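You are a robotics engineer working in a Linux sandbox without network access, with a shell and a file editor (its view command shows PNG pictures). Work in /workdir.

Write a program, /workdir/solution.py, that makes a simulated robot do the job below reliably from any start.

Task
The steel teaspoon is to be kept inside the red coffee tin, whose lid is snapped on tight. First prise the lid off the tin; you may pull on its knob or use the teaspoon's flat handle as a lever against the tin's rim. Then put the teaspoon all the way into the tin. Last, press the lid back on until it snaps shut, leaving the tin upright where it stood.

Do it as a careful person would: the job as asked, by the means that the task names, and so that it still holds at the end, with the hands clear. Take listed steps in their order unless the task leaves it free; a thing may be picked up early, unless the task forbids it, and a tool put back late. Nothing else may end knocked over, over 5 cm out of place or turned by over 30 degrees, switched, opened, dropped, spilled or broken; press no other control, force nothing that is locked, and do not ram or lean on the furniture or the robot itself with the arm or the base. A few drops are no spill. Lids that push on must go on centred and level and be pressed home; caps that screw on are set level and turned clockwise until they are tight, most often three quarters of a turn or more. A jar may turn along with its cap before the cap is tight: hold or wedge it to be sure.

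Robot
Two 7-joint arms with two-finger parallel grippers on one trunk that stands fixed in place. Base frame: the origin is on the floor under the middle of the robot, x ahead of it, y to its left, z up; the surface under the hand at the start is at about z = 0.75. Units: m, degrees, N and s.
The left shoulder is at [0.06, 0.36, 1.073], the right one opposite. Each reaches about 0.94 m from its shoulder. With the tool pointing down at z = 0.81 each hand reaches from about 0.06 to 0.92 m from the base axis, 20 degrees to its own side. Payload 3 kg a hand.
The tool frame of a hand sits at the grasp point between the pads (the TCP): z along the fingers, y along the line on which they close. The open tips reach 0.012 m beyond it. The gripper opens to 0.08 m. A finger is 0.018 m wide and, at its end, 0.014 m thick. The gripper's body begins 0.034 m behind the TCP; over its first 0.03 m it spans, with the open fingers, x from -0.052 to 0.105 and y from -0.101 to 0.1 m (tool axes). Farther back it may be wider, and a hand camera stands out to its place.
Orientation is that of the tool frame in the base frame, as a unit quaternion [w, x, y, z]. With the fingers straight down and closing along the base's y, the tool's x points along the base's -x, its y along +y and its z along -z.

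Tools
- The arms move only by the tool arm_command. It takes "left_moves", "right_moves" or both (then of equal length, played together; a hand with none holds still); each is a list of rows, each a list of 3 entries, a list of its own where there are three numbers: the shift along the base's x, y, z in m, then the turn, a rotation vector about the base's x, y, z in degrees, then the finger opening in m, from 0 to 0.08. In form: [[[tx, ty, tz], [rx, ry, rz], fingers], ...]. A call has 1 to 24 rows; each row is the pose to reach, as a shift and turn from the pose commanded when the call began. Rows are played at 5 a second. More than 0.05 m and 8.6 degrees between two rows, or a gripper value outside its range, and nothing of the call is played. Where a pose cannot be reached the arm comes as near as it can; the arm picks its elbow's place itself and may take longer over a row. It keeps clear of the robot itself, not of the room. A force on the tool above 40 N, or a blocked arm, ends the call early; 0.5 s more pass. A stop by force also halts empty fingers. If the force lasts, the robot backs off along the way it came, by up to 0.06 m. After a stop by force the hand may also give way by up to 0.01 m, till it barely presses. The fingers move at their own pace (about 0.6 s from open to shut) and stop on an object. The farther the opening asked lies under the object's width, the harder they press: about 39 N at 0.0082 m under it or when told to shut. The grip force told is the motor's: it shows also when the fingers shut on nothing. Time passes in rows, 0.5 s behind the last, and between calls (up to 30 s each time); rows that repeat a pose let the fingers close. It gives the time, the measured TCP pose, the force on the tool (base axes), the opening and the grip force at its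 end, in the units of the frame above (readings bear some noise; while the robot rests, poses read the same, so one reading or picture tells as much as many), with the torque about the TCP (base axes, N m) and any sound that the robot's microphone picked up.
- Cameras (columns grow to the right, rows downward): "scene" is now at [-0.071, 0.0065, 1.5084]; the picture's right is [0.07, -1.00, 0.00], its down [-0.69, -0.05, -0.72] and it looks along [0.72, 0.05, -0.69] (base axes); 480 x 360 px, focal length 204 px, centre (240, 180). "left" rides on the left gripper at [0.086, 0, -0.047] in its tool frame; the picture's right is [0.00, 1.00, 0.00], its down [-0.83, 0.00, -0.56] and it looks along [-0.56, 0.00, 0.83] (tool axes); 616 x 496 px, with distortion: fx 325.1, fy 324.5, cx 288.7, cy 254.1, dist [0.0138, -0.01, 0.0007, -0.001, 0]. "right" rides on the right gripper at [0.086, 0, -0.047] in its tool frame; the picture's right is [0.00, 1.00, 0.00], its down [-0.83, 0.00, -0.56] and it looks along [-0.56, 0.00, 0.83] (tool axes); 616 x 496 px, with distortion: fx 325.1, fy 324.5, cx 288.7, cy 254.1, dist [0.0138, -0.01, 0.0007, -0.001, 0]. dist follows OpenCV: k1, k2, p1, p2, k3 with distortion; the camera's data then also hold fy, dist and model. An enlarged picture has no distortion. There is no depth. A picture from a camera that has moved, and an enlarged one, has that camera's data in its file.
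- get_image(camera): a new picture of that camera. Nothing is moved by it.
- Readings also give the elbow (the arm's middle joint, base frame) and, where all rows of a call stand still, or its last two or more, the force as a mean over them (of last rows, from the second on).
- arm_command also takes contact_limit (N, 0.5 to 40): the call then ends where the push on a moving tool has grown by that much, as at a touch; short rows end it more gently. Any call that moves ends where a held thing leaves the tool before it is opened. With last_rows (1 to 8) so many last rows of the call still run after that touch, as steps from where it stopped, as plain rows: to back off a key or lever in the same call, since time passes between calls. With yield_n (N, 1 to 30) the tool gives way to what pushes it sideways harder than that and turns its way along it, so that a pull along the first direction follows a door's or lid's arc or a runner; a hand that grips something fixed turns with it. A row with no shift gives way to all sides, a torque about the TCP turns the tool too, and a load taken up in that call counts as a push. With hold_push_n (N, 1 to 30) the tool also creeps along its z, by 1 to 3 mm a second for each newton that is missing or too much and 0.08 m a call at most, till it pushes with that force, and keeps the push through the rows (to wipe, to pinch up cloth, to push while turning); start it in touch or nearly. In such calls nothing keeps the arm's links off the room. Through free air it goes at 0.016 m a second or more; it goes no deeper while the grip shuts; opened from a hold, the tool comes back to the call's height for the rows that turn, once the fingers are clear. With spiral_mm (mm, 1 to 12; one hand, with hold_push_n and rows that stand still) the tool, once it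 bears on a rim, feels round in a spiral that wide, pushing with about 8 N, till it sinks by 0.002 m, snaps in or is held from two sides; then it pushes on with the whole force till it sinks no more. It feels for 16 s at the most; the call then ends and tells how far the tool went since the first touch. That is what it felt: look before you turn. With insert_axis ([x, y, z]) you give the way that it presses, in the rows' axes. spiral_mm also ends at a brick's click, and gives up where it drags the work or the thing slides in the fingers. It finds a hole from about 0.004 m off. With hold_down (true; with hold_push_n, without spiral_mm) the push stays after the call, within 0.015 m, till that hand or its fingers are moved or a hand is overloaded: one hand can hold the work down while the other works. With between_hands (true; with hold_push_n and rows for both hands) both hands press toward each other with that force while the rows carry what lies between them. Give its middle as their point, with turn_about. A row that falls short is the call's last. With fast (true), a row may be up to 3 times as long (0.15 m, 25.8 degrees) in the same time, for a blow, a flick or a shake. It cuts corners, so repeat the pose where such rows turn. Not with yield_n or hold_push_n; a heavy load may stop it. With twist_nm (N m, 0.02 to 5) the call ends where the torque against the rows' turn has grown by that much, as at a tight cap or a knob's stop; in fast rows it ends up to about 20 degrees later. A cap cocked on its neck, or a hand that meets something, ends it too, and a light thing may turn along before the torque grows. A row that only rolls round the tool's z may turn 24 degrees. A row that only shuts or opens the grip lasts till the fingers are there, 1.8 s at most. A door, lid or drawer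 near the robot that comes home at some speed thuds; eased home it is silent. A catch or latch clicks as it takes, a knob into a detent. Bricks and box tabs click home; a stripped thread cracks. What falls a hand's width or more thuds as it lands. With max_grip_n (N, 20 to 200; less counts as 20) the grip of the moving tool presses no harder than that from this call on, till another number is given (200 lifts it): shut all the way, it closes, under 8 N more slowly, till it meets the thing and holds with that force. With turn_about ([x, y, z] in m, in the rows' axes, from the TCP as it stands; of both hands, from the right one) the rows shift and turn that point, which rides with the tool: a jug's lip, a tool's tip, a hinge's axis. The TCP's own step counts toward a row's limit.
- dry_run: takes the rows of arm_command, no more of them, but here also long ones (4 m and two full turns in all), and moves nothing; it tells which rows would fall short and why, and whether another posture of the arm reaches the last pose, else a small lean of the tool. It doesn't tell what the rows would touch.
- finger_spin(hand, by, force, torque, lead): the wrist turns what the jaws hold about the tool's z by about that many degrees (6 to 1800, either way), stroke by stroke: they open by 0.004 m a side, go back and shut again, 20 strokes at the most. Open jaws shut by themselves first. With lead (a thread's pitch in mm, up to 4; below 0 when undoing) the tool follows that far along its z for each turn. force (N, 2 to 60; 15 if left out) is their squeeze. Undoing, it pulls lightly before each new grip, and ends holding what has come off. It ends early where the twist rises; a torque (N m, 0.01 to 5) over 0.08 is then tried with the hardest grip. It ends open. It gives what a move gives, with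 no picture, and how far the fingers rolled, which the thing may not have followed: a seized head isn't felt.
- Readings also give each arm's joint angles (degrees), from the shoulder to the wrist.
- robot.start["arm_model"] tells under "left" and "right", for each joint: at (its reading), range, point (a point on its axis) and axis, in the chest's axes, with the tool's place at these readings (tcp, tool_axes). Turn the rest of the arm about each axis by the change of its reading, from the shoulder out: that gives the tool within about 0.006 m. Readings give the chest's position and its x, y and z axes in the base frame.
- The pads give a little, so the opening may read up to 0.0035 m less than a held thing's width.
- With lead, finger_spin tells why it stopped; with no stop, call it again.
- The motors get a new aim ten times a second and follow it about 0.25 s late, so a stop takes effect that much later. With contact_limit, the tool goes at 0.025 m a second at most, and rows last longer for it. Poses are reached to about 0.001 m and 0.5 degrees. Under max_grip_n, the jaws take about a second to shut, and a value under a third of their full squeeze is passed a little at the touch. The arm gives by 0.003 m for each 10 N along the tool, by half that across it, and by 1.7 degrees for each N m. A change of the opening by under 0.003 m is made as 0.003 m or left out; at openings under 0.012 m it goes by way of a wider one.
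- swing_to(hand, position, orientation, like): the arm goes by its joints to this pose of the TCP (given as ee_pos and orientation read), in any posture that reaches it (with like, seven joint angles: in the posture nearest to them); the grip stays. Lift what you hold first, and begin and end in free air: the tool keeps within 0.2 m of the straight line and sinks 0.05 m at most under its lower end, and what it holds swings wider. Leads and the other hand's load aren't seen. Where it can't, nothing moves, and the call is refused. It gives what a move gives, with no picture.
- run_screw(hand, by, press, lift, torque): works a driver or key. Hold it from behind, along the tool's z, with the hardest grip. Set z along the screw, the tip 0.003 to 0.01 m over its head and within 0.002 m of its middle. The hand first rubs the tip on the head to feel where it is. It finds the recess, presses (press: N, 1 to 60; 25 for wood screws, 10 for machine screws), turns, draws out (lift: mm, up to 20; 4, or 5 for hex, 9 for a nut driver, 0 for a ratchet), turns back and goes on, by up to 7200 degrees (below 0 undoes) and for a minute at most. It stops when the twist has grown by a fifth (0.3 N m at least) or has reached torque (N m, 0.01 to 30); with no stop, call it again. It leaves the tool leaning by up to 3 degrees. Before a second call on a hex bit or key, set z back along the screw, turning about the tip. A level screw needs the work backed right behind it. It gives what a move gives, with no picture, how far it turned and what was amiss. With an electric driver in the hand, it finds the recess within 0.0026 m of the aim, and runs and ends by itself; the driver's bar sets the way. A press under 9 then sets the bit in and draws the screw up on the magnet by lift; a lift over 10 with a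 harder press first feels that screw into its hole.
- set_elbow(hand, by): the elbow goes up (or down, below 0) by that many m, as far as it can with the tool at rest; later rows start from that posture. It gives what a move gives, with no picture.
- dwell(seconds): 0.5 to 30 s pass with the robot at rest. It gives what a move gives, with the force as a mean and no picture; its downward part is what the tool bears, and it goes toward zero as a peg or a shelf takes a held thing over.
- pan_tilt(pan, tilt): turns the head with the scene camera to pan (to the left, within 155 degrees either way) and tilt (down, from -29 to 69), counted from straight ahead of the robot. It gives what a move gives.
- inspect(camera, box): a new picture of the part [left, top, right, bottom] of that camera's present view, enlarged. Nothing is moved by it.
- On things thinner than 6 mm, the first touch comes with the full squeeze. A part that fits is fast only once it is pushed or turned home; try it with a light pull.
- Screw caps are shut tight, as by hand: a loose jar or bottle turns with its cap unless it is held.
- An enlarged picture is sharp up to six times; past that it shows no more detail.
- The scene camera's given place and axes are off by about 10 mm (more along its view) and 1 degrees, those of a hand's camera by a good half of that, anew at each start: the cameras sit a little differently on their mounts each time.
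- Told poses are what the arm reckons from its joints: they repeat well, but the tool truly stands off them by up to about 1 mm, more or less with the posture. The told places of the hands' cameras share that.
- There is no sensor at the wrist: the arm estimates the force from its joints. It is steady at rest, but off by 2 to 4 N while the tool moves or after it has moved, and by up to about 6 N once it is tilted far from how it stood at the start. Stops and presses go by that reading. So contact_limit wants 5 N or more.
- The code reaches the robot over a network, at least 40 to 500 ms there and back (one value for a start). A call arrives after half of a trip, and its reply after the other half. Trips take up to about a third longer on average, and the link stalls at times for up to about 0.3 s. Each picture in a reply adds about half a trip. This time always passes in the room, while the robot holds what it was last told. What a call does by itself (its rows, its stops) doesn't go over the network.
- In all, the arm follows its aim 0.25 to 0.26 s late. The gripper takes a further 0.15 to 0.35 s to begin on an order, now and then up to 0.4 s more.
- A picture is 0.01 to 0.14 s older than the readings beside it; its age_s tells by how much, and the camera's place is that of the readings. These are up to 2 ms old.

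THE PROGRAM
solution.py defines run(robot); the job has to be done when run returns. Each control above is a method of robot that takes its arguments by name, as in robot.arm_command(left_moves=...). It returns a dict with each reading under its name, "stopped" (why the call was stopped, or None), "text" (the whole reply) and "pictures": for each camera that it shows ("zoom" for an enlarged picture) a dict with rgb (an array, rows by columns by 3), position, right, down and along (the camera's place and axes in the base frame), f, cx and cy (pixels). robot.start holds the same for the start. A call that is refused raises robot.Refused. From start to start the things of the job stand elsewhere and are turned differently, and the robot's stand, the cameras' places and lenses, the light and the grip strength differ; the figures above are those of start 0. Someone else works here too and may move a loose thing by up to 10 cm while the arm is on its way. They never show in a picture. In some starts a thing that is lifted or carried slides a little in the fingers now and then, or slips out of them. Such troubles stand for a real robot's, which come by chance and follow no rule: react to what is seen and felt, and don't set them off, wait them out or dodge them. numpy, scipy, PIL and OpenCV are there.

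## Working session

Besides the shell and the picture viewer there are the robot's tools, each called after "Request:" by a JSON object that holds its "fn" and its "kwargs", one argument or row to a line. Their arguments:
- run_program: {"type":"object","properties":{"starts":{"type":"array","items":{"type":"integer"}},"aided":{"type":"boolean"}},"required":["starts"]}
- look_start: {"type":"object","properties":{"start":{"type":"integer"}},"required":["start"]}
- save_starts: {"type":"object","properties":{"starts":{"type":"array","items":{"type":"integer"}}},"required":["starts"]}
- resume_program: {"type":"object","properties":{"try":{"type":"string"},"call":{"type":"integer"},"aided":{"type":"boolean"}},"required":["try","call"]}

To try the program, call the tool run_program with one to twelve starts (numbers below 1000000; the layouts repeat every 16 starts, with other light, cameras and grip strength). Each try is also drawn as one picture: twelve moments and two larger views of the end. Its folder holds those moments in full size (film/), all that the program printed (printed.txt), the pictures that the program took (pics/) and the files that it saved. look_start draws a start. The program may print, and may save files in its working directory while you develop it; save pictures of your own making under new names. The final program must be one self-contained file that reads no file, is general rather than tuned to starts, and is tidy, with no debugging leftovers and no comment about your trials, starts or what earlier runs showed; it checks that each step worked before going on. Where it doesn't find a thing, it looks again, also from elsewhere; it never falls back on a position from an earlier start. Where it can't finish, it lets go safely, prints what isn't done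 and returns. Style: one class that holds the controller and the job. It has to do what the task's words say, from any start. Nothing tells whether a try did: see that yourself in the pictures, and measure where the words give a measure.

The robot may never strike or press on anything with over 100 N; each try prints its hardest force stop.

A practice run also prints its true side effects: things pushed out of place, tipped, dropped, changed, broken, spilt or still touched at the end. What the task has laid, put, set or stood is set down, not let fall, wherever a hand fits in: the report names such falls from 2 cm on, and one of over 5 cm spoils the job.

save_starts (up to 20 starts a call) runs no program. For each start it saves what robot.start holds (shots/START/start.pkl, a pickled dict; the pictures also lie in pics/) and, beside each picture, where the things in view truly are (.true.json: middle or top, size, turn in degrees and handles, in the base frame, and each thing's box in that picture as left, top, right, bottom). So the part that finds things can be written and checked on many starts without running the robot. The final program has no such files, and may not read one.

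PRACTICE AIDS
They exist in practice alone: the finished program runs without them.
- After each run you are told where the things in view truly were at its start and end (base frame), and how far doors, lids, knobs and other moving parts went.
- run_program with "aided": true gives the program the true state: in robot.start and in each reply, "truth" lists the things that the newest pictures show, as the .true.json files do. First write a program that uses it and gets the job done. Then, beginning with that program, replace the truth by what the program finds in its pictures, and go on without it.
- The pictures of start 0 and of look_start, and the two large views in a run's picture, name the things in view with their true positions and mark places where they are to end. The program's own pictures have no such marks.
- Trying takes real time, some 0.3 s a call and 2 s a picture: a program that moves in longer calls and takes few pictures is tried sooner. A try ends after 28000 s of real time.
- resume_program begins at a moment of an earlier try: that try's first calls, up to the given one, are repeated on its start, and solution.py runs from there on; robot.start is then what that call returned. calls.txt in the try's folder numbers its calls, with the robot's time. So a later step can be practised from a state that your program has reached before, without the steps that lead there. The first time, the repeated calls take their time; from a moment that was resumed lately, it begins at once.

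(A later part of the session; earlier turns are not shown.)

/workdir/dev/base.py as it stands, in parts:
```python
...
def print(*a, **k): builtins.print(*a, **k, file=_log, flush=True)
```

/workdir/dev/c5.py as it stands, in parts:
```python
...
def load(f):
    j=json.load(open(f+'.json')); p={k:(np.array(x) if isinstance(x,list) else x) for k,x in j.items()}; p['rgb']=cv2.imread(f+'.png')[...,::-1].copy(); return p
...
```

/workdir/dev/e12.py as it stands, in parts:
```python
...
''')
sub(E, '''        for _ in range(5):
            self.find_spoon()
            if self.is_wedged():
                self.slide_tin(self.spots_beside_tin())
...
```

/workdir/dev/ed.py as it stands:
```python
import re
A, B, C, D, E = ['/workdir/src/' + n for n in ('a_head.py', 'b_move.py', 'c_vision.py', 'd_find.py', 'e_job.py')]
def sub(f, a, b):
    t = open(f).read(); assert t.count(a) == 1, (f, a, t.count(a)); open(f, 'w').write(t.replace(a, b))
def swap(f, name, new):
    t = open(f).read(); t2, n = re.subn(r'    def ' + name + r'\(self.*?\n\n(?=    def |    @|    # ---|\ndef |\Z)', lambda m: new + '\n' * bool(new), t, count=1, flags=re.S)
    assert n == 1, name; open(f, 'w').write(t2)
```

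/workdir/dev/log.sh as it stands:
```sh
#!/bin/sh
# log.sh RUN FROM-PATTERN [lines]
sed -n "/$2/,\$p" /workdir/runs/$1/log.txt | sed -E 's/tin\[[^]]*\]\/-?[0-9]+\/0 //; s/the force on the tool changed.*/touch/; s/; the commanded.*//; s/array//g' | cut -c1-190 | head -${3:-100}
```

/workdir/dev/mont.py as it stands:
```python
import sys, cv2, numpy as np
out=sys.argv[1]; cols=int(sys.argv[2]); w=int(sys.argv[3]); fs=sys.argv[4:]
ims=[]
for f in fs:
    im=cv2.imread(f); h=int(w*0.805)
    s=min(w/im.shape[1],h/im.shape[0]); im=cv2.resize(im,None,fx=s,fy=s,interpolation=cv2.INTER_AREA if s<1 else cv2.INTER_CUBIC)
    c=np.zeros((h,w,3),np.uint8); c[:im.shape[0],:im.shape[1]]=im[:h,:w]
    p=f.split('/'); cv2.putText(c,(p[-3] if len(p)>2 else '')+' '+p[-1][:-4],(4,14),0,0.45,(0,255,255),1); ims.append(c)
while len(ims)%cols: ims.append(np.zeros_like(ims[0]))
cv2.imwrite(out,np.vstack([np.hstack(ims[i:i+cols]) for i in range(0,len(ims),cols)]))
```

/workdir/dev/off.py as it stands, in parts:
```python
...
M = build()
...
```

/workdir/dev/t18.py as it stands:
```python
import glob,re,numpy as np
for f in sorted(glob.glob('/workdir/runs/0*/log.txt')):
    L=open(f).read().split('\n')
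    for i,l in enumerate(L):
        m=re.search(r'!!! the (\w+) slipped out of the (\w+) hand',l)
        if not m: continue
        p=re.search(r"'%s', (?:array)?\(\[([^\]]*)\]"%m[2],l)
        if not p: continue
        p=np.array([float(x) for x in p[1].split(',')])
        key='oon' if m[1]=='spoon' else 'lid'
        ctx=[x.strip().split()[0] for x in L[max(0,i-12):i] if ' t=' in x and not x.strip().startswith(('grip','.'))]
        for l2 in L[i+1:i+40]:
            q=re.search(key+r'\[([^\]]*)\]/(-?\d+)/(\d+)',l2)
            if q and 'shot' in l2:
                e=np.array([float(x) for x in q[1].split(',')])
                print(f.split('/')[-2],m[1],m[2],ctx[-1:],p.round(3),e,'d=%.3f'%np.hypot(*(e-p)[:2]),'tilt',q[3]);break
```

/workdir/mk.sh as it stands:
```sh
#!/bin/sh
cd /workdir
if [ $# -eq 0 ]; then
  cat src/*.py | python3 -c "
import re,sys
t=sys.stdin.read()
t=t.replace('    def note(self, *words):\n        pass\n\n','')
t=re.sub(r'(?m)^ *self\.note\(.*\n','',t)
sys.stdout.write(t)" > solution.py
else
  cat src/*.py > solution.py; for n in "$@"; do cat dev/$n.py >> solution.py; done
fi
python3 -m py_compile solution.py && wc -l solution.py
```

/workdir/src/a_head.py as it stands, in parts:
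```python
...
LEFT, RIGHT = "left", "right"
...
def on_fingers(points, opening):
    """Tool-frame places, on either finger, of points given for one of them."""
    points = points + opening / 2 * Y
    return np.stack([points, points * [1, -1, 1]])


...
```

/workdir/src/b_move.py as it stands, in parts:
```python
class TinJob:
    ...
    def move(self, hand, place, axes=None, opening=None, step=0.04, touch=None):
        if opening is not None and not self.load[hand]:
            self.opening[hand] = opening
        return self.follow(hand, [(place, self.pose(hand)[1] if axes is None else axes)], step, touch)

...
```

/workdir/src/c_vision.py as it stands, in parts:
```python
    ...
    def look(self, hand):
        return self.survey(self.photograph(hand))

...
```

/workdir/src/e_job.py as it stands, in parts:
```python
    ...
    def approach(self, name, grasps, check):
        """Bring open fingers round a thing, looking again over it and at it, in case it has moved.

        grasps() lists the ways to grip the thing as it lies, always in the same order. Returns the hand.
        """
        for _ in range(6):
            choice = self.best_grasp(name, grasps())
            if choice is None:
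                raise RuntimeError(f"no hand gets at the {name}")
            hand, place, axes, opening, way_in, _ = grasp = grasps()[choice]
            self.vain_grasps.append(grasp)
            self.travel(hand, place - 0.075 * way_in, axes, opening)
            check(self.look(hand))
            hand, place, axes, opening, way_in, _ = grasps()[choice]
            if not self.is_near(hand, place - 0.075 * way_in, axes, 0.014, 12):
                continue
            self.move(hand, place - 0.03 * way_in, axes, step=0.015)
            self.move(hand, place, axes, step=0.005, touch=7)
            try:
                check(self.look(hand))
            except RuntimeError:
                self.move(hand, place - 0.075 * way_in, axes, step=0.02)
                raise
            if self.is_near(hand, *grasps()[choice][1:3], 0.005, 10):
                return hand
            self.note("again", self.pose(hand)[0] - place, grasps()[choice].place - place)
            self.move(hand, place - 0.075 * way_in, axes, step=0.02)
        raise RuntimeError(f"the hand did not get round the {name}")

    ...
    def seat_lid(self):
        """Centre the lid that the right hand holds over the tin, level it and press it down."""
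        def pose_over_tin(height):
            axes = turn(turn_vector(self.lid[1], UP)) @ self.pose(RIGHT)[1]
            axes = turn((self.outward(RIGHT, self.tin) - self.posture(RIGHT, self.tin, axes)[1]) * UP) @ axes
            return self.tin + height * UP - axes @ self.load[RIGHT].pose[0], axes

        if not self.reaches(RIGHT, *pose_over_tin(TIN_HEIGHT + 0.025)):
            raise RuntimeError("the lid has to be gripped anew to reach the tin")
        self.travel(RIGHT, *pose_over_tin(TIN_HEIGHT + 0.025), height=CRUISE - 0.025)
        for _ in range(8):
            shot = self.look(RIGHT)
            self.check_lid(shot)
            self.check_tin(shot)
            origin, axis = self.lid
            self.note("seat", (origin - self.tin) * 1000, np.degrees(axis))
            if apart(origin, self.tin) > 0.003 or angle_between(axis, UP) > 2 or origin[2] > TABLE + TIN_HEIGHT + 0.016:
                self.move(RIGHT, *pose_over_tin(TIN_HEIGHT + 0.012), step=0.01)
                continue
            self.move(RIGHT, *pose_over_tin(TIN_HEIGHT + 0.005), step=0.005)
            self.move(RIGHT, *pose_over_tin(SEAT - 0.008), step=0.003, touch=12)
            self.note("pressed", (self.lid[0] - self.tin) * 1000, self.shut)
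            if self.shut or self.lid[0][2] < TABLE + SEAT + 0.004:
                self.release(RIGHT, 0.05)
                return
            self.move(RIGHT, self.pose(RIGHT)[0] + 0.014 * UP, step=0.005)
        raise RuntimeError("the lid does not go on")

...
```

```bash
cd /workdir/dev; python3 - <<'E'
from ed import *
sub(E,'''        for _ in range(8):
            shot = self.look(RIGHT)
''','''        for _ in range(5):
            shot = self.look(RIGHT)
''')
E
cd ..; ./mk.sh wrap; rm -rf runs/01* runs/02*
```

```text
1324 solution.py
```

Request:
{"fn": "run_program", "kwargs": {
  "starts": [128,129,130,131,132,133,134,135,136,137,138,139],
  "aided": true
}}

```text
start 128: the program ran to its end; ended at 194 s after 120 calls; force stops 0; side effects: none; picture: runs/042_start128/film.png
truly, at the start (base frame, m): red coffee tin middle [0.844, -0.033, 0.817], turned -160.0 degrees; teaspoon middle [0.803, 0.192, 0.757], turned 145.0 degrees; coffee tin lid middle [0.844, -0.033, 0.893], turned -160.0 degrees
truly, at the end (base frame, m): red coffee tin middle [0.844, -0.033, 0.817], turned -160.0 degrees; teaspoon middle [0.843, -0.032, 0.806], turned 47.0 degrees
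truly, parts that move: gas knob turns from 0 (shut) to 120 (open) degrees: 0 at the start, 0 to 0 on the way, 0 at the end; igniter button slides from 0 (shut) to 4 (open) mm: -0 at the start, -0 to -0 on the way, -0 at the end
Mishap: the spoon is not where it was.
The spoon is in the shut tin.
t=194 calls=120 shots=30 cpu=10

start 129: the program ran to its end; ended at 148 s after 88 calls; force stops 0; side effects: none; picture: runs/042_start129/film.png
truly, at the start (base frame, m): red coffee tin middle [0.849, -0.125, 0.817], turned -160.0 degrees; teaspoon middle [0.579, -0.048, 0.757], turned 84.0 degrees
truly, at the end (base frame, m): red coffee tin middle [0.849, -0.125, 0.817], turned -160.0 degrees; teaspoon middle [0.841, -0.128, 0.814], turned 24.0 degrees
truly, parts that move: gas knob turns from 0 (shut) to 120 (open) degrees: 0 at the start, 0 to 0 on the way, 0 at the end; igniter button slides from 0 (shut) to 4 (open) mm: -0 at the start, -0 to -0 on the way, -0 at the end
The spoon is in the shut tin.
t=148 calls=88 shots=22 cpu=6

start 130: the program ran to its end; ended at 139 s after 88 calls; force stops 0; side effects: none; picture: runs/042_start130/film.png
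truly, at the start (base frame, m): red coffee tin middle [0.77, -0.003, 0.817], turned 33.0 degrees; teaspoon middle [0.559, 0.118, 0.757], turned 122.0 degrees; coffee tin lid middle [0.77, -0.003, 0.893], turned 33.0 degrees
truly, at the end (base frame, m): red coffee tin middle [0.77, -0.003, 0.817], turned 33.0 degrees; teaspoon middle [0.761, -0.006, 0.814], turned 35.0 degrees
truly, parts that move: gas knob turns from 0 (shut) to 120 (open) degrees: 0 at the start, 0 to 0 on the way, 0 at the end
The spoon is in the shut tin.
t=139 calls=88 shots=22 cpu=6

start 131: the program ran to its end; ended at 265 s after 147 calls; force stops 0; side effects: none; picture: runs/042_start131/film.png
truly, at the start (base frame, m): red coffee tin middle [0.687, -0.034, 0.817], turned 179.0 degrees; teaspoon middle [0.638, 0.092, 0.757], turned -22.0 degrees; coffee tin lid middle [0.687, -0.034, 0.893], turned 179.0 degrees
truly, at the end (base frame, m): red coffee tin middle [0.687, -0.034, 0.817], turned 179.0 degrees; teaspoon middle [0.69, -0.037, 0.806], turned 45.0 degrees
truly, parts that move: gas knob turns from 0 (shut) to 120 (open) degrees: 0 at the start, 0 to 0 on the way, 0 at the end; igniter button slides from 0 (shut) to 4 (open) mm: -0 at the start, -0 to -0 on the way, -0 at the end
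Mishap: the lid slipped out of the right hand.
Mishap: the spoon slipped out of the left hand.
Mishap: the spoon slipped out of the right hand.
The spoon is in the shut tin.
t=265 calls=147 shots=35 cpu=11

start 132: the program ran to its end; ended at 184 s after 104 calls; force stops 0; side effects: none; picture: runs/042_start132/film.png
truly, at the start (base frame, m): red coffee tin middle [0.776, -0.119, 0.817], turned 176.0 degrees; teaspoon middle [0.591, 0.087, 0.757], turned 78.0 degrees; coffee tin lid middle [0.776, -0.119, 0.893], turned 176.0 degrees
truly, at the end (base frame, m): red coffee tin middle [0.776, -0.119, 0.817], turned 175.0 degrees; teaspoon middle [0.778, -0.121, 0.807], turned 30.0 degrees; coffee tin lid middle [0.776, -0.119, 0.892], turned -169.0 degrees
truly, parts that move: gas knob turns from 0 (shut) to 120 (open) degrees: 0 at the start, 0 to 0 on the way, 0 at the end; igniter button slides from 0 (shut) to 4 (open) mm: -0 at the start, -0 to -0 on the way, -0 at the end
Mishap: the spoon is not where it was.
The spoon is in the shut tin.
t=184 calls=104 shots=27 cpu=8

start 133: the program ran to its end; ended at 182 s after 101 calls; force stops 0; side effects: none; picture: runs/042_start133/film.png
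truly, at the start (base frame, m): red coffee tin middle [0.857, -0.034, 0.817], turned -65.0 degrees; teaspoon middle [0.558, 0.044, 0.757], turned -100.0 degrees
truly, at the end (base frame, m): red coffee tin middle [0.857, -0.034, 0.817], turned -65.0 degrees; teaspoon middle [0.85, -0.04, 0.814], turned 39.0 degrees
truly, parts that move: gas knob turns from 0 (shut) to 120 (open) degrees: 0 at the start, 0 to 0 on the way, 0 at the end; igniter button slides from 0 (shut) to 4 (open) mm: -0 at the start, -0 to -0 on the way, -0 at the end
Mishap: the spoon is not where it was.
The spoon is in the shut tin.
t=182 calls=101 shots=26 cpu=7

start 134: the program ran to its end; ended at 223 s after 111 calls; force stops 0; side effects: none; picture: runs/042_start134/film.png
truly, at the start (base frame, m): red coffee tin middle [0.821, -0.022, 0.817], turned 67.0 degrees; teaspoon middle [0.544, 0.136, 0.757], turned 51.0 degrees; coffee tin lid middle [0.821, -0.022, 0.893], turned 67.0 degrees
truly, at the end (base frame, m): red coffee tin middle [0.821, -0.022, 0.817], turned 67.0 degrees; teaspoon middle [0.814, -0.029, 0.814], turned 34.0 degrees
truly, parts that move: gas knob turns from 0 (shut) to 120 (open) degrees: 0 at the start, 0 to 0 on the way, 0 at the end; igniter button slides from 0 (shut) to 4 (open) mm: -0 at the start, -0 to -0 on the way, -0 at the end
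Mishap: the spoon slipped out of the left hand.
The spoon is in the shut tin.
t=223 calls=111 shots=28 cpu=8

start 135: the program ran to its end; ended at 137 s after 87 calls; force stops 0; side effects: none; picture: runs/042_start135/film.png
truly, at the start (base frame, m): red coffee tin middle [0.674, -0.112, 0.817], turned -147.0 degrees; teaspoon middle [0.652, 0.106, 0.757], turned 109.0 degrees; coffee tin lid middle [0.674, -0.112, 0.893], turned -147.0 degrees
truly, at the end (base frame, m): red coffee tin middle [0.674, -0.112, 0.817], turned -147.0 degrees; teaspoon middle [0.667, -0.114, 0.812], turned 40.0 degrees; coffee tin lid middle [0.674, -0.111, 0.892], turned -125.0 degrees
truly, parts that move: gas knob turns from 0 (shut) to 120 (open) degrees: 0 at the start, 0 to 0 on the way, 0 at the end
The spoon is in the shut tin.
t=137 calls=87 shots=22 cpu=6

start 136: the program ran to its end; ended at 149 s after 89 calls; force stops 0; side effects: none; picture: runs/042_start136/film.png
truly, at the start (base frame, m): red coffee tin middle [0.795, -0.126, 0.817], turned 171.0 degrees; teaspoon middle [0.759, 0.201, 0.757], turned -53.0 degrees; coffee tin lid middle [0.795, -0.126, 0.893], turned 171.0 degrees; mug middle [0.85, 0.35, 0.797], turned -160.0 degrees
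truly, at the end (base frame, m): red coffee tin middle [0.795, -0.126, 0.817], turned 171.0 degrees; teaspoon middle [0.788, -0.128, 0.809], turned 18.0 degrees
truly, parts that move: gas knob turns from 0 (shut) to 120 (open) degrees: 0 at the start, 0 to 0 on the way, 0 at the end; igniter button slides from 0 (shut) to 4 (open) mm: -0 at the start, -0 to -0 on the way, -0 at the end
The spoon is in the shut tin.
t=149 calls=89 shots=22 cpu=6

start 137: the program ran to its end; ended at 208 s after 127 calls; force stops 0; side effects: none; picture: runs/042_start137/film.png
truly, at the start (base frame, m): red coffee tin middle [0.84, -0.155, 0.817], turned -179.0 degrees; teaspoon middle [0.625, 0.001, 0.757], turned -134.0 degrees
truly, at the end (base frame, m): red coffee tin middle [0.84, -0.155, 0.817], turned -178.0 degrees; teaspoon middle [0.838, -0.152, 0.807], turned 38.0 degrees
truly, parts that move: gas knob turns from 0 (shut) to 120 (open) degrees: 0 at the start, 0 to 0 on the way, 0 at the end; igniter button slides from 0 (shut) to 4 (open) mm: -0 at the start, -0 to -0 on the way, -0 at the end
Mishap: the spoon is not where it was.
Mishap: the spoon slipped out of the left hand.
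The spoon is in the shut tin.
t=208 calls=127 shots=33 cpu=10

start 138: the program ran to its end; ended at 210 s after 114 calls; force stops 0; side effects: none; picture: runs/042_start138/film.png
truly, at the start (base frame, m): red coffee tin middle [0.819, -0.147, 0.817], turned 33.0 degrees; teaspoon middle [0.56, 0.041, 0.757], turned -43.0 degrees; coffee tin lid middle [0.819, -0.147, 0.893], turned 33.0 degrees
truly, at the end (base frame, m): red coffee tin middle [0.819, -0.147, 0.817], turned 33.0 degrees; teaspoon middle [0.818, -0.145, 0.806], turned 35.0 degrees
truly, parts that move: gas knob turns from 0 (shut) to 120 (open) degrees: 0 at the start, 0 to 0 on the way, 0 at the end; igniter button slides from 0 (shut) to 4 (open) mm: -0 at the start, -0 to -0 on the way, -0 at the end
Mishap: the spoon slipped out of the left hand.
The spoon is in the shut tin.
t=210 calls=114 shots=28 cpu=8

start 139: the program ran to its end; ended at 145 s after 90 calls; force stops 1, the hardest at 40 N; side effects: none; picture: runs/042_start139/film.png
truly, at the start (base frame, m): red coffee tin middle [0.697, -0.052, 0.817], turned -151.0 degrees; teaspoon middle [0.508, 0.042, 0.757], turned 123.0 degrees; coffee tin lid middle [0.697, -0.052, 0.893], turned -151.0 degrees; mug middle [0.8, 0.35, 0.797], turned -160.0 degrees
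truly, at the end (base frame, m): red coffee tin middle [0.697, -0.052, 0.817], turned -151.0 degrees; teaspoon middle [0.696, -0.053, 0.804], turned 28.0 degrees; coffee tin lid middle [0.697, -0.052, 0.893], turned -134.0 degrees
truly, parts that move: gas knob turns from 0 (shut) to 120 (open) degrees: 0 at the start, 0 to 0 on the way, 0 at the end; igniter button slides from 0 (shut) to 4 (open) mm: -0 at the start, -0 to -0 on the way, -0 at the end
The spoon is in the shut tin.
t=145 calls=90 shots=23 cpu=7
```

```bash
cd /workdir; grep -n -B9 -A5 "passed its limit" runs/042_start139/log.txt | sed -E 's/tin\[[^]]*\]\/-?[0-9]+\/0 //; s/; the commanded.*//; s/array//g' | cut -c1-190; echo; grep -l "passed its limit" runs/0[34]*/log.txt | while read f; do echo $f $(grep -B3 "passed its limit" $f | grep -oE "(grip|pass_spoon|lower_spoon|seat_lid|press_lid|set_down|slide_tin) t=[0-9]+ #[0-9]+ ?\w* ?\w*" | tr '\n' ';'); done
```

```text
28-   take_spoon t=25 #19
29-      search t=25 #19 spoon
30-           . shot 10 left #23 [0.6928 0.1121 1.0905] oon[0.508, 0.042, 0.757]/123/0 lid[0.624, -0.281, 0.772]/-151/0
31-           . spoon 0.5748 [   1.019     0.4013 -168.5      -1.    ]
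32-           . shot 11 left #25 [0.4501 0.1027 1.0897] oon[0.508, 0.042, 0.757]/123/0 lid[0.624, -0.281, 0.772]/-151/0
33-           . spoon 0.9629 [  0.5103   0.038  122.5      1.    ]
34-      approach t=34 #25 spoon
35-           . shot 12 left #28 [0.5101 0.0385 0.84  ] oon[0.508, 0.042, 0.757]/123/0 lid[0.624, -0.281, 0.772]/-151/0
36-           . spoon 0.9741 [  0.5099   0.0401 123.       1.    ]
37:           . #30 stopped in row 7 (left hand): the force on the tool passed its limit at 40 N (the readings are from after the stop)
38-           . shot 13 left #31 [0.5103 0.0411 0.7645] oon[0.508, 0.042, 0.757]/123/0 lid[0.624, -0.281, 0.772]/-151/0
39-           . still 0.0
40-      grip t=42 #31 left spoon 0.0006 0.03
41-        . width 0.0021
42-   pass_spoon t=45 #33

runs/031_start39/log.txt grip t=39 #29 left spoon;
runs/031_start40/log.txt
runs/031_start46/log.txt
runs/033_start60/log.txt grip t=44 #30 left spoon;
runs/034_start43/log.txt grip t=52 #31 right lid;
runs/038_start100/log.txt grip t=239 #112 left spoon;
runs/042_start139/log.txt
```

```bash
cd /workdir/dev; python3 - <<'E'
from off import *
for d,ns in (('042_start139',(12,13)),('039_start123',(12,13))):
  for n in ns:
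    r=pickle.load(open(f'/workdir/runs/{d}/s{n:03d}.pkl','rb'))['read']
    w,x,y,z=r['left_orientation']; A=Rot.from_quat([x,y,z,w]).as_matrix()
    tips=np.array(r['left_ee_pos'])+M.on_fingers(M.FINGERTIP,r['left_grip_width']).reshape(-1,3)@A.T
    print(d,n,r['left_ee_pos'],'z',A[:,2],'w',r['left_grip_width'],'tips',tips[:,2].min(),'F',r['left_contact_force'],r['left_joint angles'])
E
cd ..; ls runs/042_start139; sed -n 28,33p runs/042_start139/calls.txt; grep -B4 -A3 "passed its limit" runs/031_start40/log.txt runs/031_start46/log.txt | cut -c1-170; python3 dev/mont.py my/m.png 2 600 runs/042_start139/s01[23].png
```

```text
042_start139 12 [0.5101, 0.0385, 0.84] z [ 0.1026 -0.0706 -0.9922] w 0.04 tips 0.8267607858991268 F [-0.4, -0.3, -1.0] [20.3, 21.9, 13.8, 131.3, -14.1, 20.9, 8.3]
042_start139 13 [0.5103, 0.0411, 0.7645] z [ 0.1029 -0.07   -0.9922] w 0.04 tips 0.751283624339074 F [-0.7, 0.1, -2.0] [24.7, 32.7, 8.0, 128.6, -18.6, 12.5, 12.4]
039_start123 12 [0.5146, 0.0374, 0.8386] z [ 0.0996 -0.067  -0.9928] w 0.04 tips 0.8253881165090448 F [-1.4, 0.9, -1.1] [22.8, 22.3, 11.5, 130.4, -11.8, 21.2, 7.0]
039_start123 13 [0.5103, 0.0394, 0.7642] z [ 0.0978 -0.0663 -0.993 ] w 0.04 tips 0.7510272093744064 F [0.2, 0.5, 0.8] [26.6, 32.7, 6.8, 128.4, -15.6, 12.7, 10.2]
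calls.txt
film
film.png
log.txt
pics
printed.txt
s001.pkl
s001.png
s002.pkl
s002.png
s003.pkl
s003.png
s004.pkl
s004.png
s005.pkl
s005.png
s006.pkl
s006.png
s007.pkl
s007.png
s008.pkl
s008.png
s009.pkl
s009.png
s010.pkl
s010.png
s011.pkl
s011.png
s012.pkl
s012.png
s013.pkl
s013.png
s014.pkl
s014.png
s015.pkl
s015.png
s016.pkl
s016.png
s017.pkl
s017.png
s018.pkl
s018.png
s019.pkl
s019.png
s020.pkl
s020.png
s021.pkl
s021.png
s022.pkl
s022.png
s023.pkl
s023.png
solution.py
28 37.6 s get_image
29 39.7 s arm_command
30 41.9 s arm_command
31 42.0 s get_image
32 44.2 s arm_command
33 45.2 s arm_command
runs/031_start40/log.txt-   grip t=209 #111 left spoon 0.0006 0.020200000000000003
runs/031_start40/log.txt-     . width 0.005
runs/031_start40/log.txt-  . TAKEN 0 [0.795, -0.126, 0.817]
runs/031_start40/log.txt-  . #115 left hand out of reach, approached as far as the arm can: row 6 (row 6: the arm is stretched; short by 0.011 m and 0.0 degrees)
runs/031_start40/log.txt:  . #116 stopped in row 4 (left hand): the force on the tool passed its limit at 40 N (the readings are from after the stop); the commanded pose 
runs/031_start40/log.txt-  . #117 left hand out of reach, approached as far as the arm can: row 3 (row 3: the arm is stretched; short by 0.03 m and 0.0 degrees)
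runs/031_start40/log.txt-withdraw t=221 #117
runs/031_start40/log.txt-   set_down t=221 #117 left
--
runs/031_start46/log.txt-        . spoon 0.9289 [  0.7011   0.0105 -92.5      1.    ]
runs/031_start46/log.txt-   approach t=145 #85 spoon
runs/031_start46/log.txt-        . shot 28 left #88 [0.7028 0.0677 0.838 ] tin[0.773, -0.009, 0.817]/67/0 oon[0.701, 0.01, 0.757]/-92/5 lid[0.637, -0.201, 0.772]/65/0
runs/031_start46/log.txt-        . spoon 0.9718 [  0.7021   0.0085 -93.       1.    ]
runs/031_start46/log.txt:        . #90 stopped in row 6 (left hand): the force on the tool passed its limit at 40 N (the readings are from after the stop); the commanded 
runs/031_start46/log.txt-        . shot 29 left #91 [0.7036 0.0668 0.7643] tin[0.773, -0.009, 0.817]/67/0 oon[0.701, 0.01, 0.757]/-92/5 lid[0.637, -0.201, 0.772]/65/0
runs/031_start46/log.txt-        . still 0.0
runs/031_start46/log.txt-   rake_spoon t=154 #91 left
--
runs/031_start46/log.txt-        . spoon 0.9524 [  0.7009   0.0115 -92.5      1.    ]
runs/031_start46/log.txt-   approach t=390 #224 spoon
runs/031_start46/log.txt-        . shot 68 left #227 [0.7027 0.0694 0.8374] tin[0.773, -0.009, 0.817]/67/0 oon[0.701, 0.01, 0.757]/-92/5 lid[0.637, -0.201, 0.772]/65/0
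runs/031_start46/log.txt-        . spoon 0.9683 [  0.7021   0.0095 -93.5      1.    ]
runs/031_start46/log.txt:        . #229 stopped in row 6 (left hand): the force on the tool passed its limit at 40 N (the readings are from after the stop); the commanded
runs/031_start46/log.txt-        . shot 69 left #230 [0.7041 0.0673 0.7644] tin[0.773, -0.009, 0.817]/67/0 oon[0.701, 0.01, 0.757]/-92/5 lid[0.637, -0.201, 0.772]/65/0
runs/031_start46/log.txt-        . still 0.0
runs/031_start46/log.txt-   rake_spoon t=399 #230 left
```

View /workdir/my/m.png

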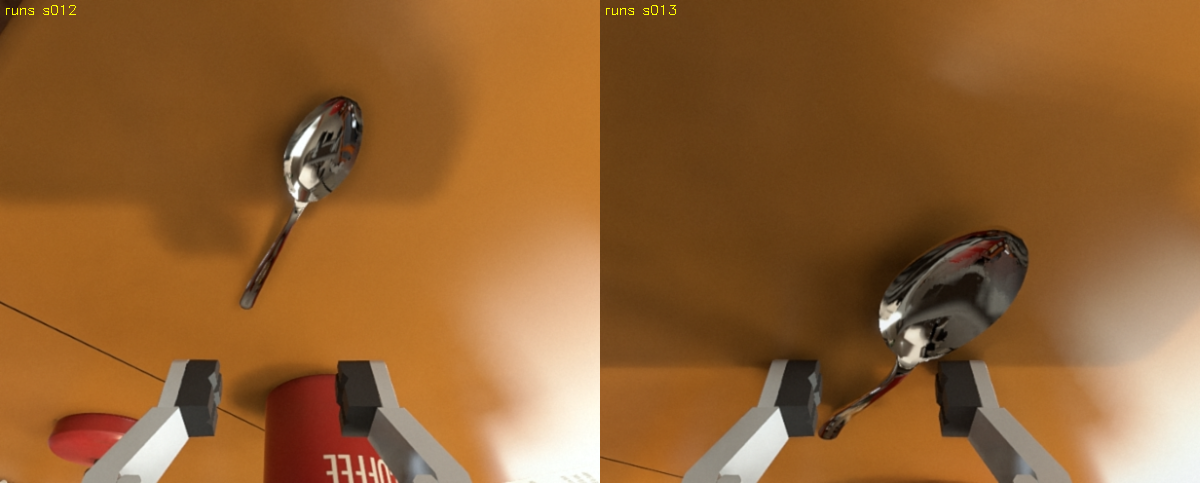

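```bash
cd /workdir/dev; python3 - <<'E'
from ed import *
def anysub(a,b):
    fs=[f for f in (A,B,C,D,E) if a in open(f).read()]; assert len(fs)==1,(a,fs); sub(fs[0],a,b)
anysub('''            self.move(hand, place, axes, step=0.005, touch=7)
''','''            if not self.move(hand, place - 0.005 * way_in, axes, step=0.005, touch=7):
                self.move(hand, place, axes, step=0.0015, touch=7)
''')
E
cd ..; ./mk.sh wrap
```

```text
1325 solution.py
```

Request:
{"fn": "run_program", "kwargs": {
  "starts": [139,140,141,142,143,144,145,146,147,148,149,150],
  "aided": true
}}

```text
start 139: the program ran to its end; ended at 174 s after 110 calls; force stops 0; side effects: none; picture: runs/043_start139/film.png
truly, at the start (base frame, m): red coffee tin middle [0.697, -0.052, 0.817], turned -151.0 degrees; teaspoon middle [0.508, 0.042, 0.757], turned 123.0 degrees; coffee tin lid middle [0.697, -0.052, 0.893], turned -151.0 degrees; mug middle [0.8, 0.35, 0.797], turned -160.0 degrees
truly, at the end (base frame, m): red coffee tin middle [0.697, -0.052, 0.817], turned -152.0 degrees; teaspoon middle [0.698, -0.053, 0.806], turned 52.0 degrees; coffee tin lid middle [0.697, -0.052, 0.893], turned -134.0 degrees
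truly, parts that move: gas knob turns from 0 (shut) to 120 (open) degrees: 0 at the start, 0 to 0 on the way, 0 at the end; igniter button slides from 0 (shut) to 4 (open) mm: -0 at the start, -0 to -0 on the way, -0 at the end
Mishap: the spoon is not where it was.
The spoon is in the shut tin.
t=174 calls=110 shots=28 cpu=9

start 140: the program ran to its end; ended at 151 s after 92 calls; force stops 0; side effects: none; picture: runs/043_start140/film.png
truly, at the start (base frame, m): red coffee tin middle [0.634, -0.173, 0.817], turned 24.0 degrees; teaspoon middle [0.559, 0.148, 0.757], turned -35.0 degrees; coffee tin lid middle [0.634, -0.173, 0.893], turned 24.0 degrees
truly, at the end (base frame, m): red coffee tin middle [0.634, -0.173, 0.817], turned 24.0 degrees; teaspoon middle [0.625, -0.175, 0.814], turned 22.0 degrees; coffee tin lid middle [0.634, -0.173, 0.892], turned 89.0 degrees
truly, parts that move: gas knob turns from 0 (shut) to 120 (open) degrees: 0 at the start, 0 to 0 on the way, 0 at the end; igniter button slides from 0 (shut) to 4 (open) mm: -0 at the start, -0 to -0 on the way, -0 at the end
The spoon is in the shut tin.
t=151 calls=92 shots=22 cpu=6

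start 141: the program ran to its end; ended at 160 s after 92 calls; force stops 0; side effects: none; picture: runs/043_start141/film.png
truly, at the start (base frame, m): red coffee tin middle [0.755, -0.028, 0.817], turned 74.0 degrees; teaspoon middle [0.633, 0.073, 0.757], turned -91.0 degrees; coffee tin lid middle [0.755, -0.028, 0.893], turned 74.0 degrees; mug middle [0.8, 0.35, 0.797], turned -160.0 degrees
truly, at the end (base frame, m): red coffee tin middle [0.755, -0.028, 0.817], turned 74.0 degrees; teaspoon middle [0.745, -0.033, 0.816], turned 26.0 degrees
truly, parts that move: gas knob turns from 0 (shut) to 120 (open) degrees: 0 at the start, 0 to 0 on the way, 0 at the end; igniter button slides from 0 (shut) to 4 (open) mm: -0 at the start, -0 to -0 on the way, -0 at the end
The spoon is in the shut tin.
t=160 calls=92 shots=22 cpu=7

start 142: the program ran to its end; ended at 178 s after 91 calls; force stops 0; side effects: none; picture: runs/043_start142/film.png
truly, at the start (base frame, m): red coffee tin middle [0.758, -0.005, 0.817], turned 66.0 degrees; teaspoon middle [0.698, 0.17, 0.757], turned 142.0 degrees; coffee tin lid middle [0.758, -0.005, 0.893], turned 66.0 degrees
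truly, at the end (base frame, m): red coffee tin middle [0.758, -0.005, 0.817], turned 67.0 degrees; teaspoon middle [0.757, -0.005, 0.805], turned 23.0 degrees
truly, parts that move: gas knob turns from 0 (shut) to 120 (open) degrees: 0 at the start, 0 to 0 on the way, 0 at the end
The spoon is in the shut tin.
t=178 calls=91 shots=22 cpu=6

start 143: the program ran to its end; ended at 239 s after 134 calls; force stops 0; side effects: none; picture: runs/043_start143/film.png
truly, at the start (base frame, m): red coffee tin middle [0.639, -0.115, 0.817], turned 154.0 degrees; teaspoon middle [0.513, 0.065, 0.757], turned 96.0 degrees; coffee tin lid middle [0.639, -0.115, 0.893], turned 154.0 degrees
truly, at the end (base frame, m): red coffee tin middle [0.639, -0.115, 0.817], turned 154.0 degrees; teaspoon middle [0.632, -0.126, 0.816], turned 59.0 degrees; coffee tin lid middle [0.639, -0.115, 0.893], turned -180.0 degrees
truly, parts that move: gas knob turns from 0 (shut) to 120 (open) degrees: 0 at the start, 0 to 0 on the way, 0 at the end; igniter button slides from 0 (shut) to 4 (open) mm: -0 at the start, -0 to -0 on the way, -0 at the end
Mishap: the lid slipped out of the right hand.
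Mishap: the lid slipped out of the right hand.
The spoon is in the shut tin.
t=238 calls=134 shots=35 cpu=11

start 144: the program ran to its end; ended at 165 s after 91 calls; force stops 0; side effects: none; picture: runs/043_start144/film.png
truly, at the start (base frame, m): red coffee tin middle [0.844, -0.033, 0.817], turned -160.0 degrees; teaspoon middle [0.803, 0.192, 0.757], turned 145.0 degrees; coffee tin lid middle [0.844, -0.033, 0.893], turned -160.0 degrees
truly, at the end (base frame, m): red coffee tin middle [0.844, -0.033, 0.817], turned -160.0 degrees; teaspoon middle [0.846, -0.035, 0.806], turned 39.0 degrees
truly, parts that move: gas knob turns from 0 (shut) to 120 (open) degrees: 0 at the start, 0 to 0 on the way, 0 at the end; igniter button slides from 0 (shut) to 4 (open) mm: -0 at the start, -0 to -0 on the way, -0 at the end
The spoon is in the shut tin.
t=165 calls=91 shots=22 cpu=6

start 145: the program ran to its end; ended at 234 s after 141 calls; force stops 0; side effects: none; picture: runs/043_start145/film.png
truly, at the start (base frame, m): red coffee tin middle [0.849, -0.125, 0.817], turned -160.0 degrees; teaspoon middle [0.579, -0.048, 0.757], turned 84.0 degrees; coffee tin lid middle [0.849, -0.125, 0.893], turned -160.0 degrees
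truly, at the end (base frame, m): red coffee tin middle [0.849, -0.125, 0.817], turned -160.0 degrees; teaspoon middle [0.851, -0.127, 0.806], turned 42.0 degrees
truly, parts that move: gas knob turns from 0 (shut) to 120 (open) degrees: 0 at the start, 0 to 0 on the way, 0 at the end; igniter button slides from 0 (shut) to 4 (open) mm: -0 at the start, -0 to -0 on the way, -0 at the end
Mishap: the lid slipped out of the right hand.
Mishap: the spoon is not where it was.
Mishap: the spoon slipped out of the right hand.
The spoon is in the shut tin.
t=234 calls=141 shots=34 cpu=11

start 146: the program ran to its end; ended at 153 s after 91 calls; force stops 0; side effects: none; picture: runs/043_start146/film.png
truly, at the start (base frame, m): red coffee tin middle [0.77, -0.003, 0.817], turned 33.0 degrees; teaspoon middle [0.559, 0.118, 0.757], turned 122.0 degrees; coffee tin lid middle [0.77, -0.003, 0.893], turned 33.0 degrees
truly, at the end (base frame, m): red coffee tin middle [0.77, -0.003, 0.817], turned 33.0 degrees; teaspoon middle [0.769, -0.002, 0.806], turned 38.0 degrees
The spoon is in the shut tin.
t=152 calls=91 shots=22 cpu=6

start 147: the program ran to its end; ended at 223 s after 131 calls; force stops 0; side effects: none; picture: runs/043_start147/film.png
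truly, at the start (base frame, m): red coffee tin middle [0.687, -0.034, 0.817], turned 179.0 degrees; teaspoon middle [0.638, 0.092, 0.757], turned -22.0 degrees; coffee tin lid middle [0.687, -0.034, 0.893], turned 179.0 degrees
truly, at the end (base frame, m): red coffee tin middle [0.687, -0.034, 0.817], turned 179.0 degrees; teaspoon middle [0.679, -0.04, 0.815], turned 33.0 degrees
truly, parts that move: gas knob turns from 0 (shut) to 120 (open) degrees: 0 at the start, 0 to 0 on the way, 0 at the end
Mishap: the spoon is not where it was.
The spoon is in the shut tin.
t=223 calls=131 shots=30 cpu=10

start 148: the program ran to its end; ended at 300 s after 148 calls; force stops 0; side effects: none; picture: runs/043_start148/film.png
truly, at the start (base frame, m): red coffee tin middle [0.776, -0.119, 0.817], turned 176.0 degrees; teaspoon middle [0.591, 0.087, 0.757], turned 78.0 degrees; coffee tin lid middle [0.776, -0.119, 0.893], turned 176.0 degrees
truly, at the end (base frame, m): red coffee tin middle [0.776, -0.119, 0.817], turned 176.0 degrees; teaspoon middle [0.775, -0.118, 0.806], turned 30.0 degrees; coffee tin lid middle [0.776, -0.119, 0.893], turned -169.0 degrees
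truly, parts that move: gas knob turns from 0 (shut) to 120 (open) degrees: 0 at the start, 0 to 0 on the way, 0 at the end; igniter button slides from 0 (shut) to 4 (open) mm: -0 at the start, -0 to -0 on the way, -0 at the end
Mishap: the spoon slipped out of the left hand.
Mishap: the right hand did not get the spoon.
Mishap: the spoon slipped out of the left hand.
The spoon is in the shut tin.
t=299 calls=148 shots=34 cpu=11

start 149: the program ran to its end; ended at 181 s after 109 calls; force stops 0; side effects: none; picture: runs/043_start149/film.png
truly, at the start (base frame, m): red coffee tin middle [0.857, -0.034, 0.817], turned -65.0 degrees; teaspoon middle [0.558, 0.044, 0.757], turned -99.0 degrees; mug middle [0.85, 0.35, 0.797], turned -160.0 degrees; coffee tin lid middle [0.857, -0.034, 0.893], turned -65.0 degrees
truly, at the end (base frame, m): red coffee tin middle [0.857, -0.034, 0.817], turned -65.0 degrees; teaspoon middle [0.844, -0.039, 0.817], turned 18.0 degrees
truly, parts that move: gas knob turns from 0 (shut) to 120 (open) degrees: 0 at the start, 0 to 0 on the way, 0 at the end; igniter button slides from 0 (shut) to 4 (open) mm: -0 at the start, -0 to -0 on the way, -0 at the end
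Mishap: the spoon is not where it was.
The spoon is in the shut tin.
t=181 calls=109 shots=27 cpu=8

start 150: the program ran to its end; ended at 172 s after 90 calls; force stops 0; side effects: none; picture: runs/043_start150/film.png
truly, at the start (base frame, m): red coffee tin middle [0.821, -0.022, 0.817], turned 67.0 degrees; teaspoon middle [0.544, 0.136, 0.757], turned 51.0 degrees; coffee tin lid middle [0.821, -0.022, 0.893], turned 67.0 degrees
truly, at the end (base frame, m): red coffee tin middle [0.821, -0.022, 0.817], turned 67.0 degrees; teaspoon middle [0.813, -0.026, 0.814], turned 26.0 degrees
truly, parts that move: gas knob turns from 0 (shut) to 120 (open) degrees: 0 at the start, 0 to 0 on the way, 0 at the end; igniter button slides from 0 (shut) to 4 (open) mm: -0 at the start, -0 to -0 on the way, -0 at the end
The spoon is in the shut tin.
t=172 calls=90 shots=22 cpu=6
```

```bash
cd /workdir; dev/log.sh 043_start148 "slipped out" 52 | sed -E 's/ lid\[[^]]*\]\/-?[0-9]+\/[0-9]+//' | grep -v -E "tin still|\. lid|search t|open_tin|in tin|stow_spoon| right #"; python3 dev/t18.py | grep -E "^0(37|38|39|4)" | cut -c1-150
```

```text
        . !!! the spoon slipped out of the left hand ('left', ([0.6292, 0.0991, 0.818 ]), 0.0) ('right', ([ 0.4795, -0.3596,  1.123 ]), 0.0395)
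withdraw t=58 #34
   take_spoon t=80 #44
           . shot 16 left #48 [0.5752 0.1198 1.0899] oon[0.607, 0.08, 0.757]/81/5
           . spoon 0.8279 [ 0.6091  0.0788 80.5     1.    ]
      approach t=91 #48 spoon
           . shot 17 left #51 [0.6088 0.0782 0.8383] oon[0.607, 0.08, 0.757]/81/5
           . spoon 0.9794 [ 0.6086  0.0769 80.5     1.    ]
           . shot 18 left #55 [0.6092 0.0776 0.7641] oon[0.607, 0.08, 0.757]/81/5
           . still 0.0
      grip t=103 #55 left spoon 0.0006 0.019999999999999997
        . width 0.0053
   pass_spoon t=107 #57
        . pass [0.68 0.12 0.85]
      grip t=116 #61 right spoon 0.0006 0.012
           . !!! the right hand did not get the spoon ('left', ([0.6805, 0.1193, 0.8504]), 0.0059) ('right', ([0.6811, 0.0693, 0.8851]), 0.0503)
        . width 0.0503
withdraw t=123 #64
   set_down t=127 #66 left
        . #67 stopped in row 8 (left hand): the held thing left the tool
        . !!! the spoon slipped out of the left hand ('left', ([0.7009, 0.1205, 0.8354]), 0.0) ('right', ([ 0.4803, -0.3604,  1.1236]), 0.0402)
withdraw t=130 #67
   take_spoon t=152 #77
           . shot 22 left #81 [0.6448 0.1405 1.0896] oon[0.708, 0.037, 0.757]/92/0
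           . spoon 0.9526 [ 0.709  0.038 93.     1.   ]
      approach t=162 #81 spoon
           . shot 23 left #84 [0.7095 0.0379 0.8382] oon[0.708, 0.037, 0.757]/92/0
           . spoon 0.987 [ 0.7089  0.0358 94.      1.    ]
           . shot 24 left #88 [0.7091 0.0361 0.7629] oon[0.708, 0.037, 0.757]/92/0
           . still 0.0
037_start85 spoon right ['lower_spoon'] [0.58  0.051 1.015] [0.473 0.321 0.758] d=0.291 tilt 176
037_start85 spoon left ['pass_spoon'] [0.503 0.25  0.808] [0.482 0.294 0.758] d=0.049 tilt 176
037_start88 spoon left ['pass_spoon'] [0.581 0.1   0.85 ] [0.57  0.035 0.758] d=0.066 tilt 176
037_start88 spoon left ['pass_spoon'] [0.569 0.032 0.863] [0.572 0.016 0.758] d=0.016 tilt 176
038_start100 spoon left ['pass_spoon'] [0.58  0.101 0.85 ] [0.476 0.033 0.746] d=0.124 tilt 22
038_start101 spoon left ['pass_spoon'] [0.578 0.1   0.78 ] [0.578 0.102 0.757] d=0.002 tilt 5
038_start94 spoon left ['pass_spoon'] [0.662 0.146 0.807] [0.688 0.148 0.757] d=0.027 tilt 18
039_start114 lid right ['set_down'] [ 0.646 -0.2    0.803] [ 0.629 -0.208  0.772] d=0.019 tilt 0
039_start120 lid right ['seat_lid'] [ 0.67  -0.32   0.955] [ 0.672 -0.336  0.772] d=0.016 tilt 0
039_start127 lid right ['seat_lid'] [ 0.576 -0.302  0.944] [ 0.572 -0.295  0.772] d=0.008 tilt 0
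041_start87 lid left ['set_down'] [0.74  0.145 0.909] [0.773 0.103 0.773] d=0.053 tilt 149
042_start131 lid right ['set_down'] [ 0.598 -0.33   0.863] [ 0.604 -0.32   0.772] d=0.011 tilt 0
042_start131 spoon left ['pass_spoon'] [0.607 0.111 0.85 ] [0.593 0.072 0.757] d=0.041 tilt 0
042_start131 spoon right ['pass_spoon'] [0.589 0.069 0.882] [0.567 0.08  0.757] d=0.024 tilt 5
042_start134 spoon left ['pass_spoon'] [0.578 0.132 0.807] [0.553 0.124 0.757] d=0.027 tilt 18
042_start137 spoon left ['pass_spoon'] [0.593 0.061 0.815] [0.595 0.047 0.757] d=0.014 tilt 18
042_start138 spoon left ['pass_spoon'] [0.558 0.041 0.778] [0.556 0.042 0.757] d=0.002 tilt 5
043_start143 lid right ['approach'] [ 0.569 -0.36   0.822] [ 0.569 -0.359  0.772] d=0.001 tilt 0
043_start143 lid right ['seat_lid'] [ 0.601 -0.244  0.955] [ 0.59  -0.304  0.772] d=0.061 tilt 0
043_start145 lid right ['set_down'] [ 0.731 -0.32   0.812] [ 0.74  -0.305  0.772] d=0.017 tilt 0
043_start145 spoon right ['lower_spoon'] [0.649 0.071 1.035] [0.713 0.256 0.757] d=0.196 tilt 0
043_start148 spoon left ['pass_spoon'] [0.629 0.099 0.818] [0.607 0.08  0.757] d=0.029 tilt 5
043_start148 spoon left ['set_down'] [0.701 0.12  0.835] [0.708 0.037 0.757] d=0.084 tilt 0
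```

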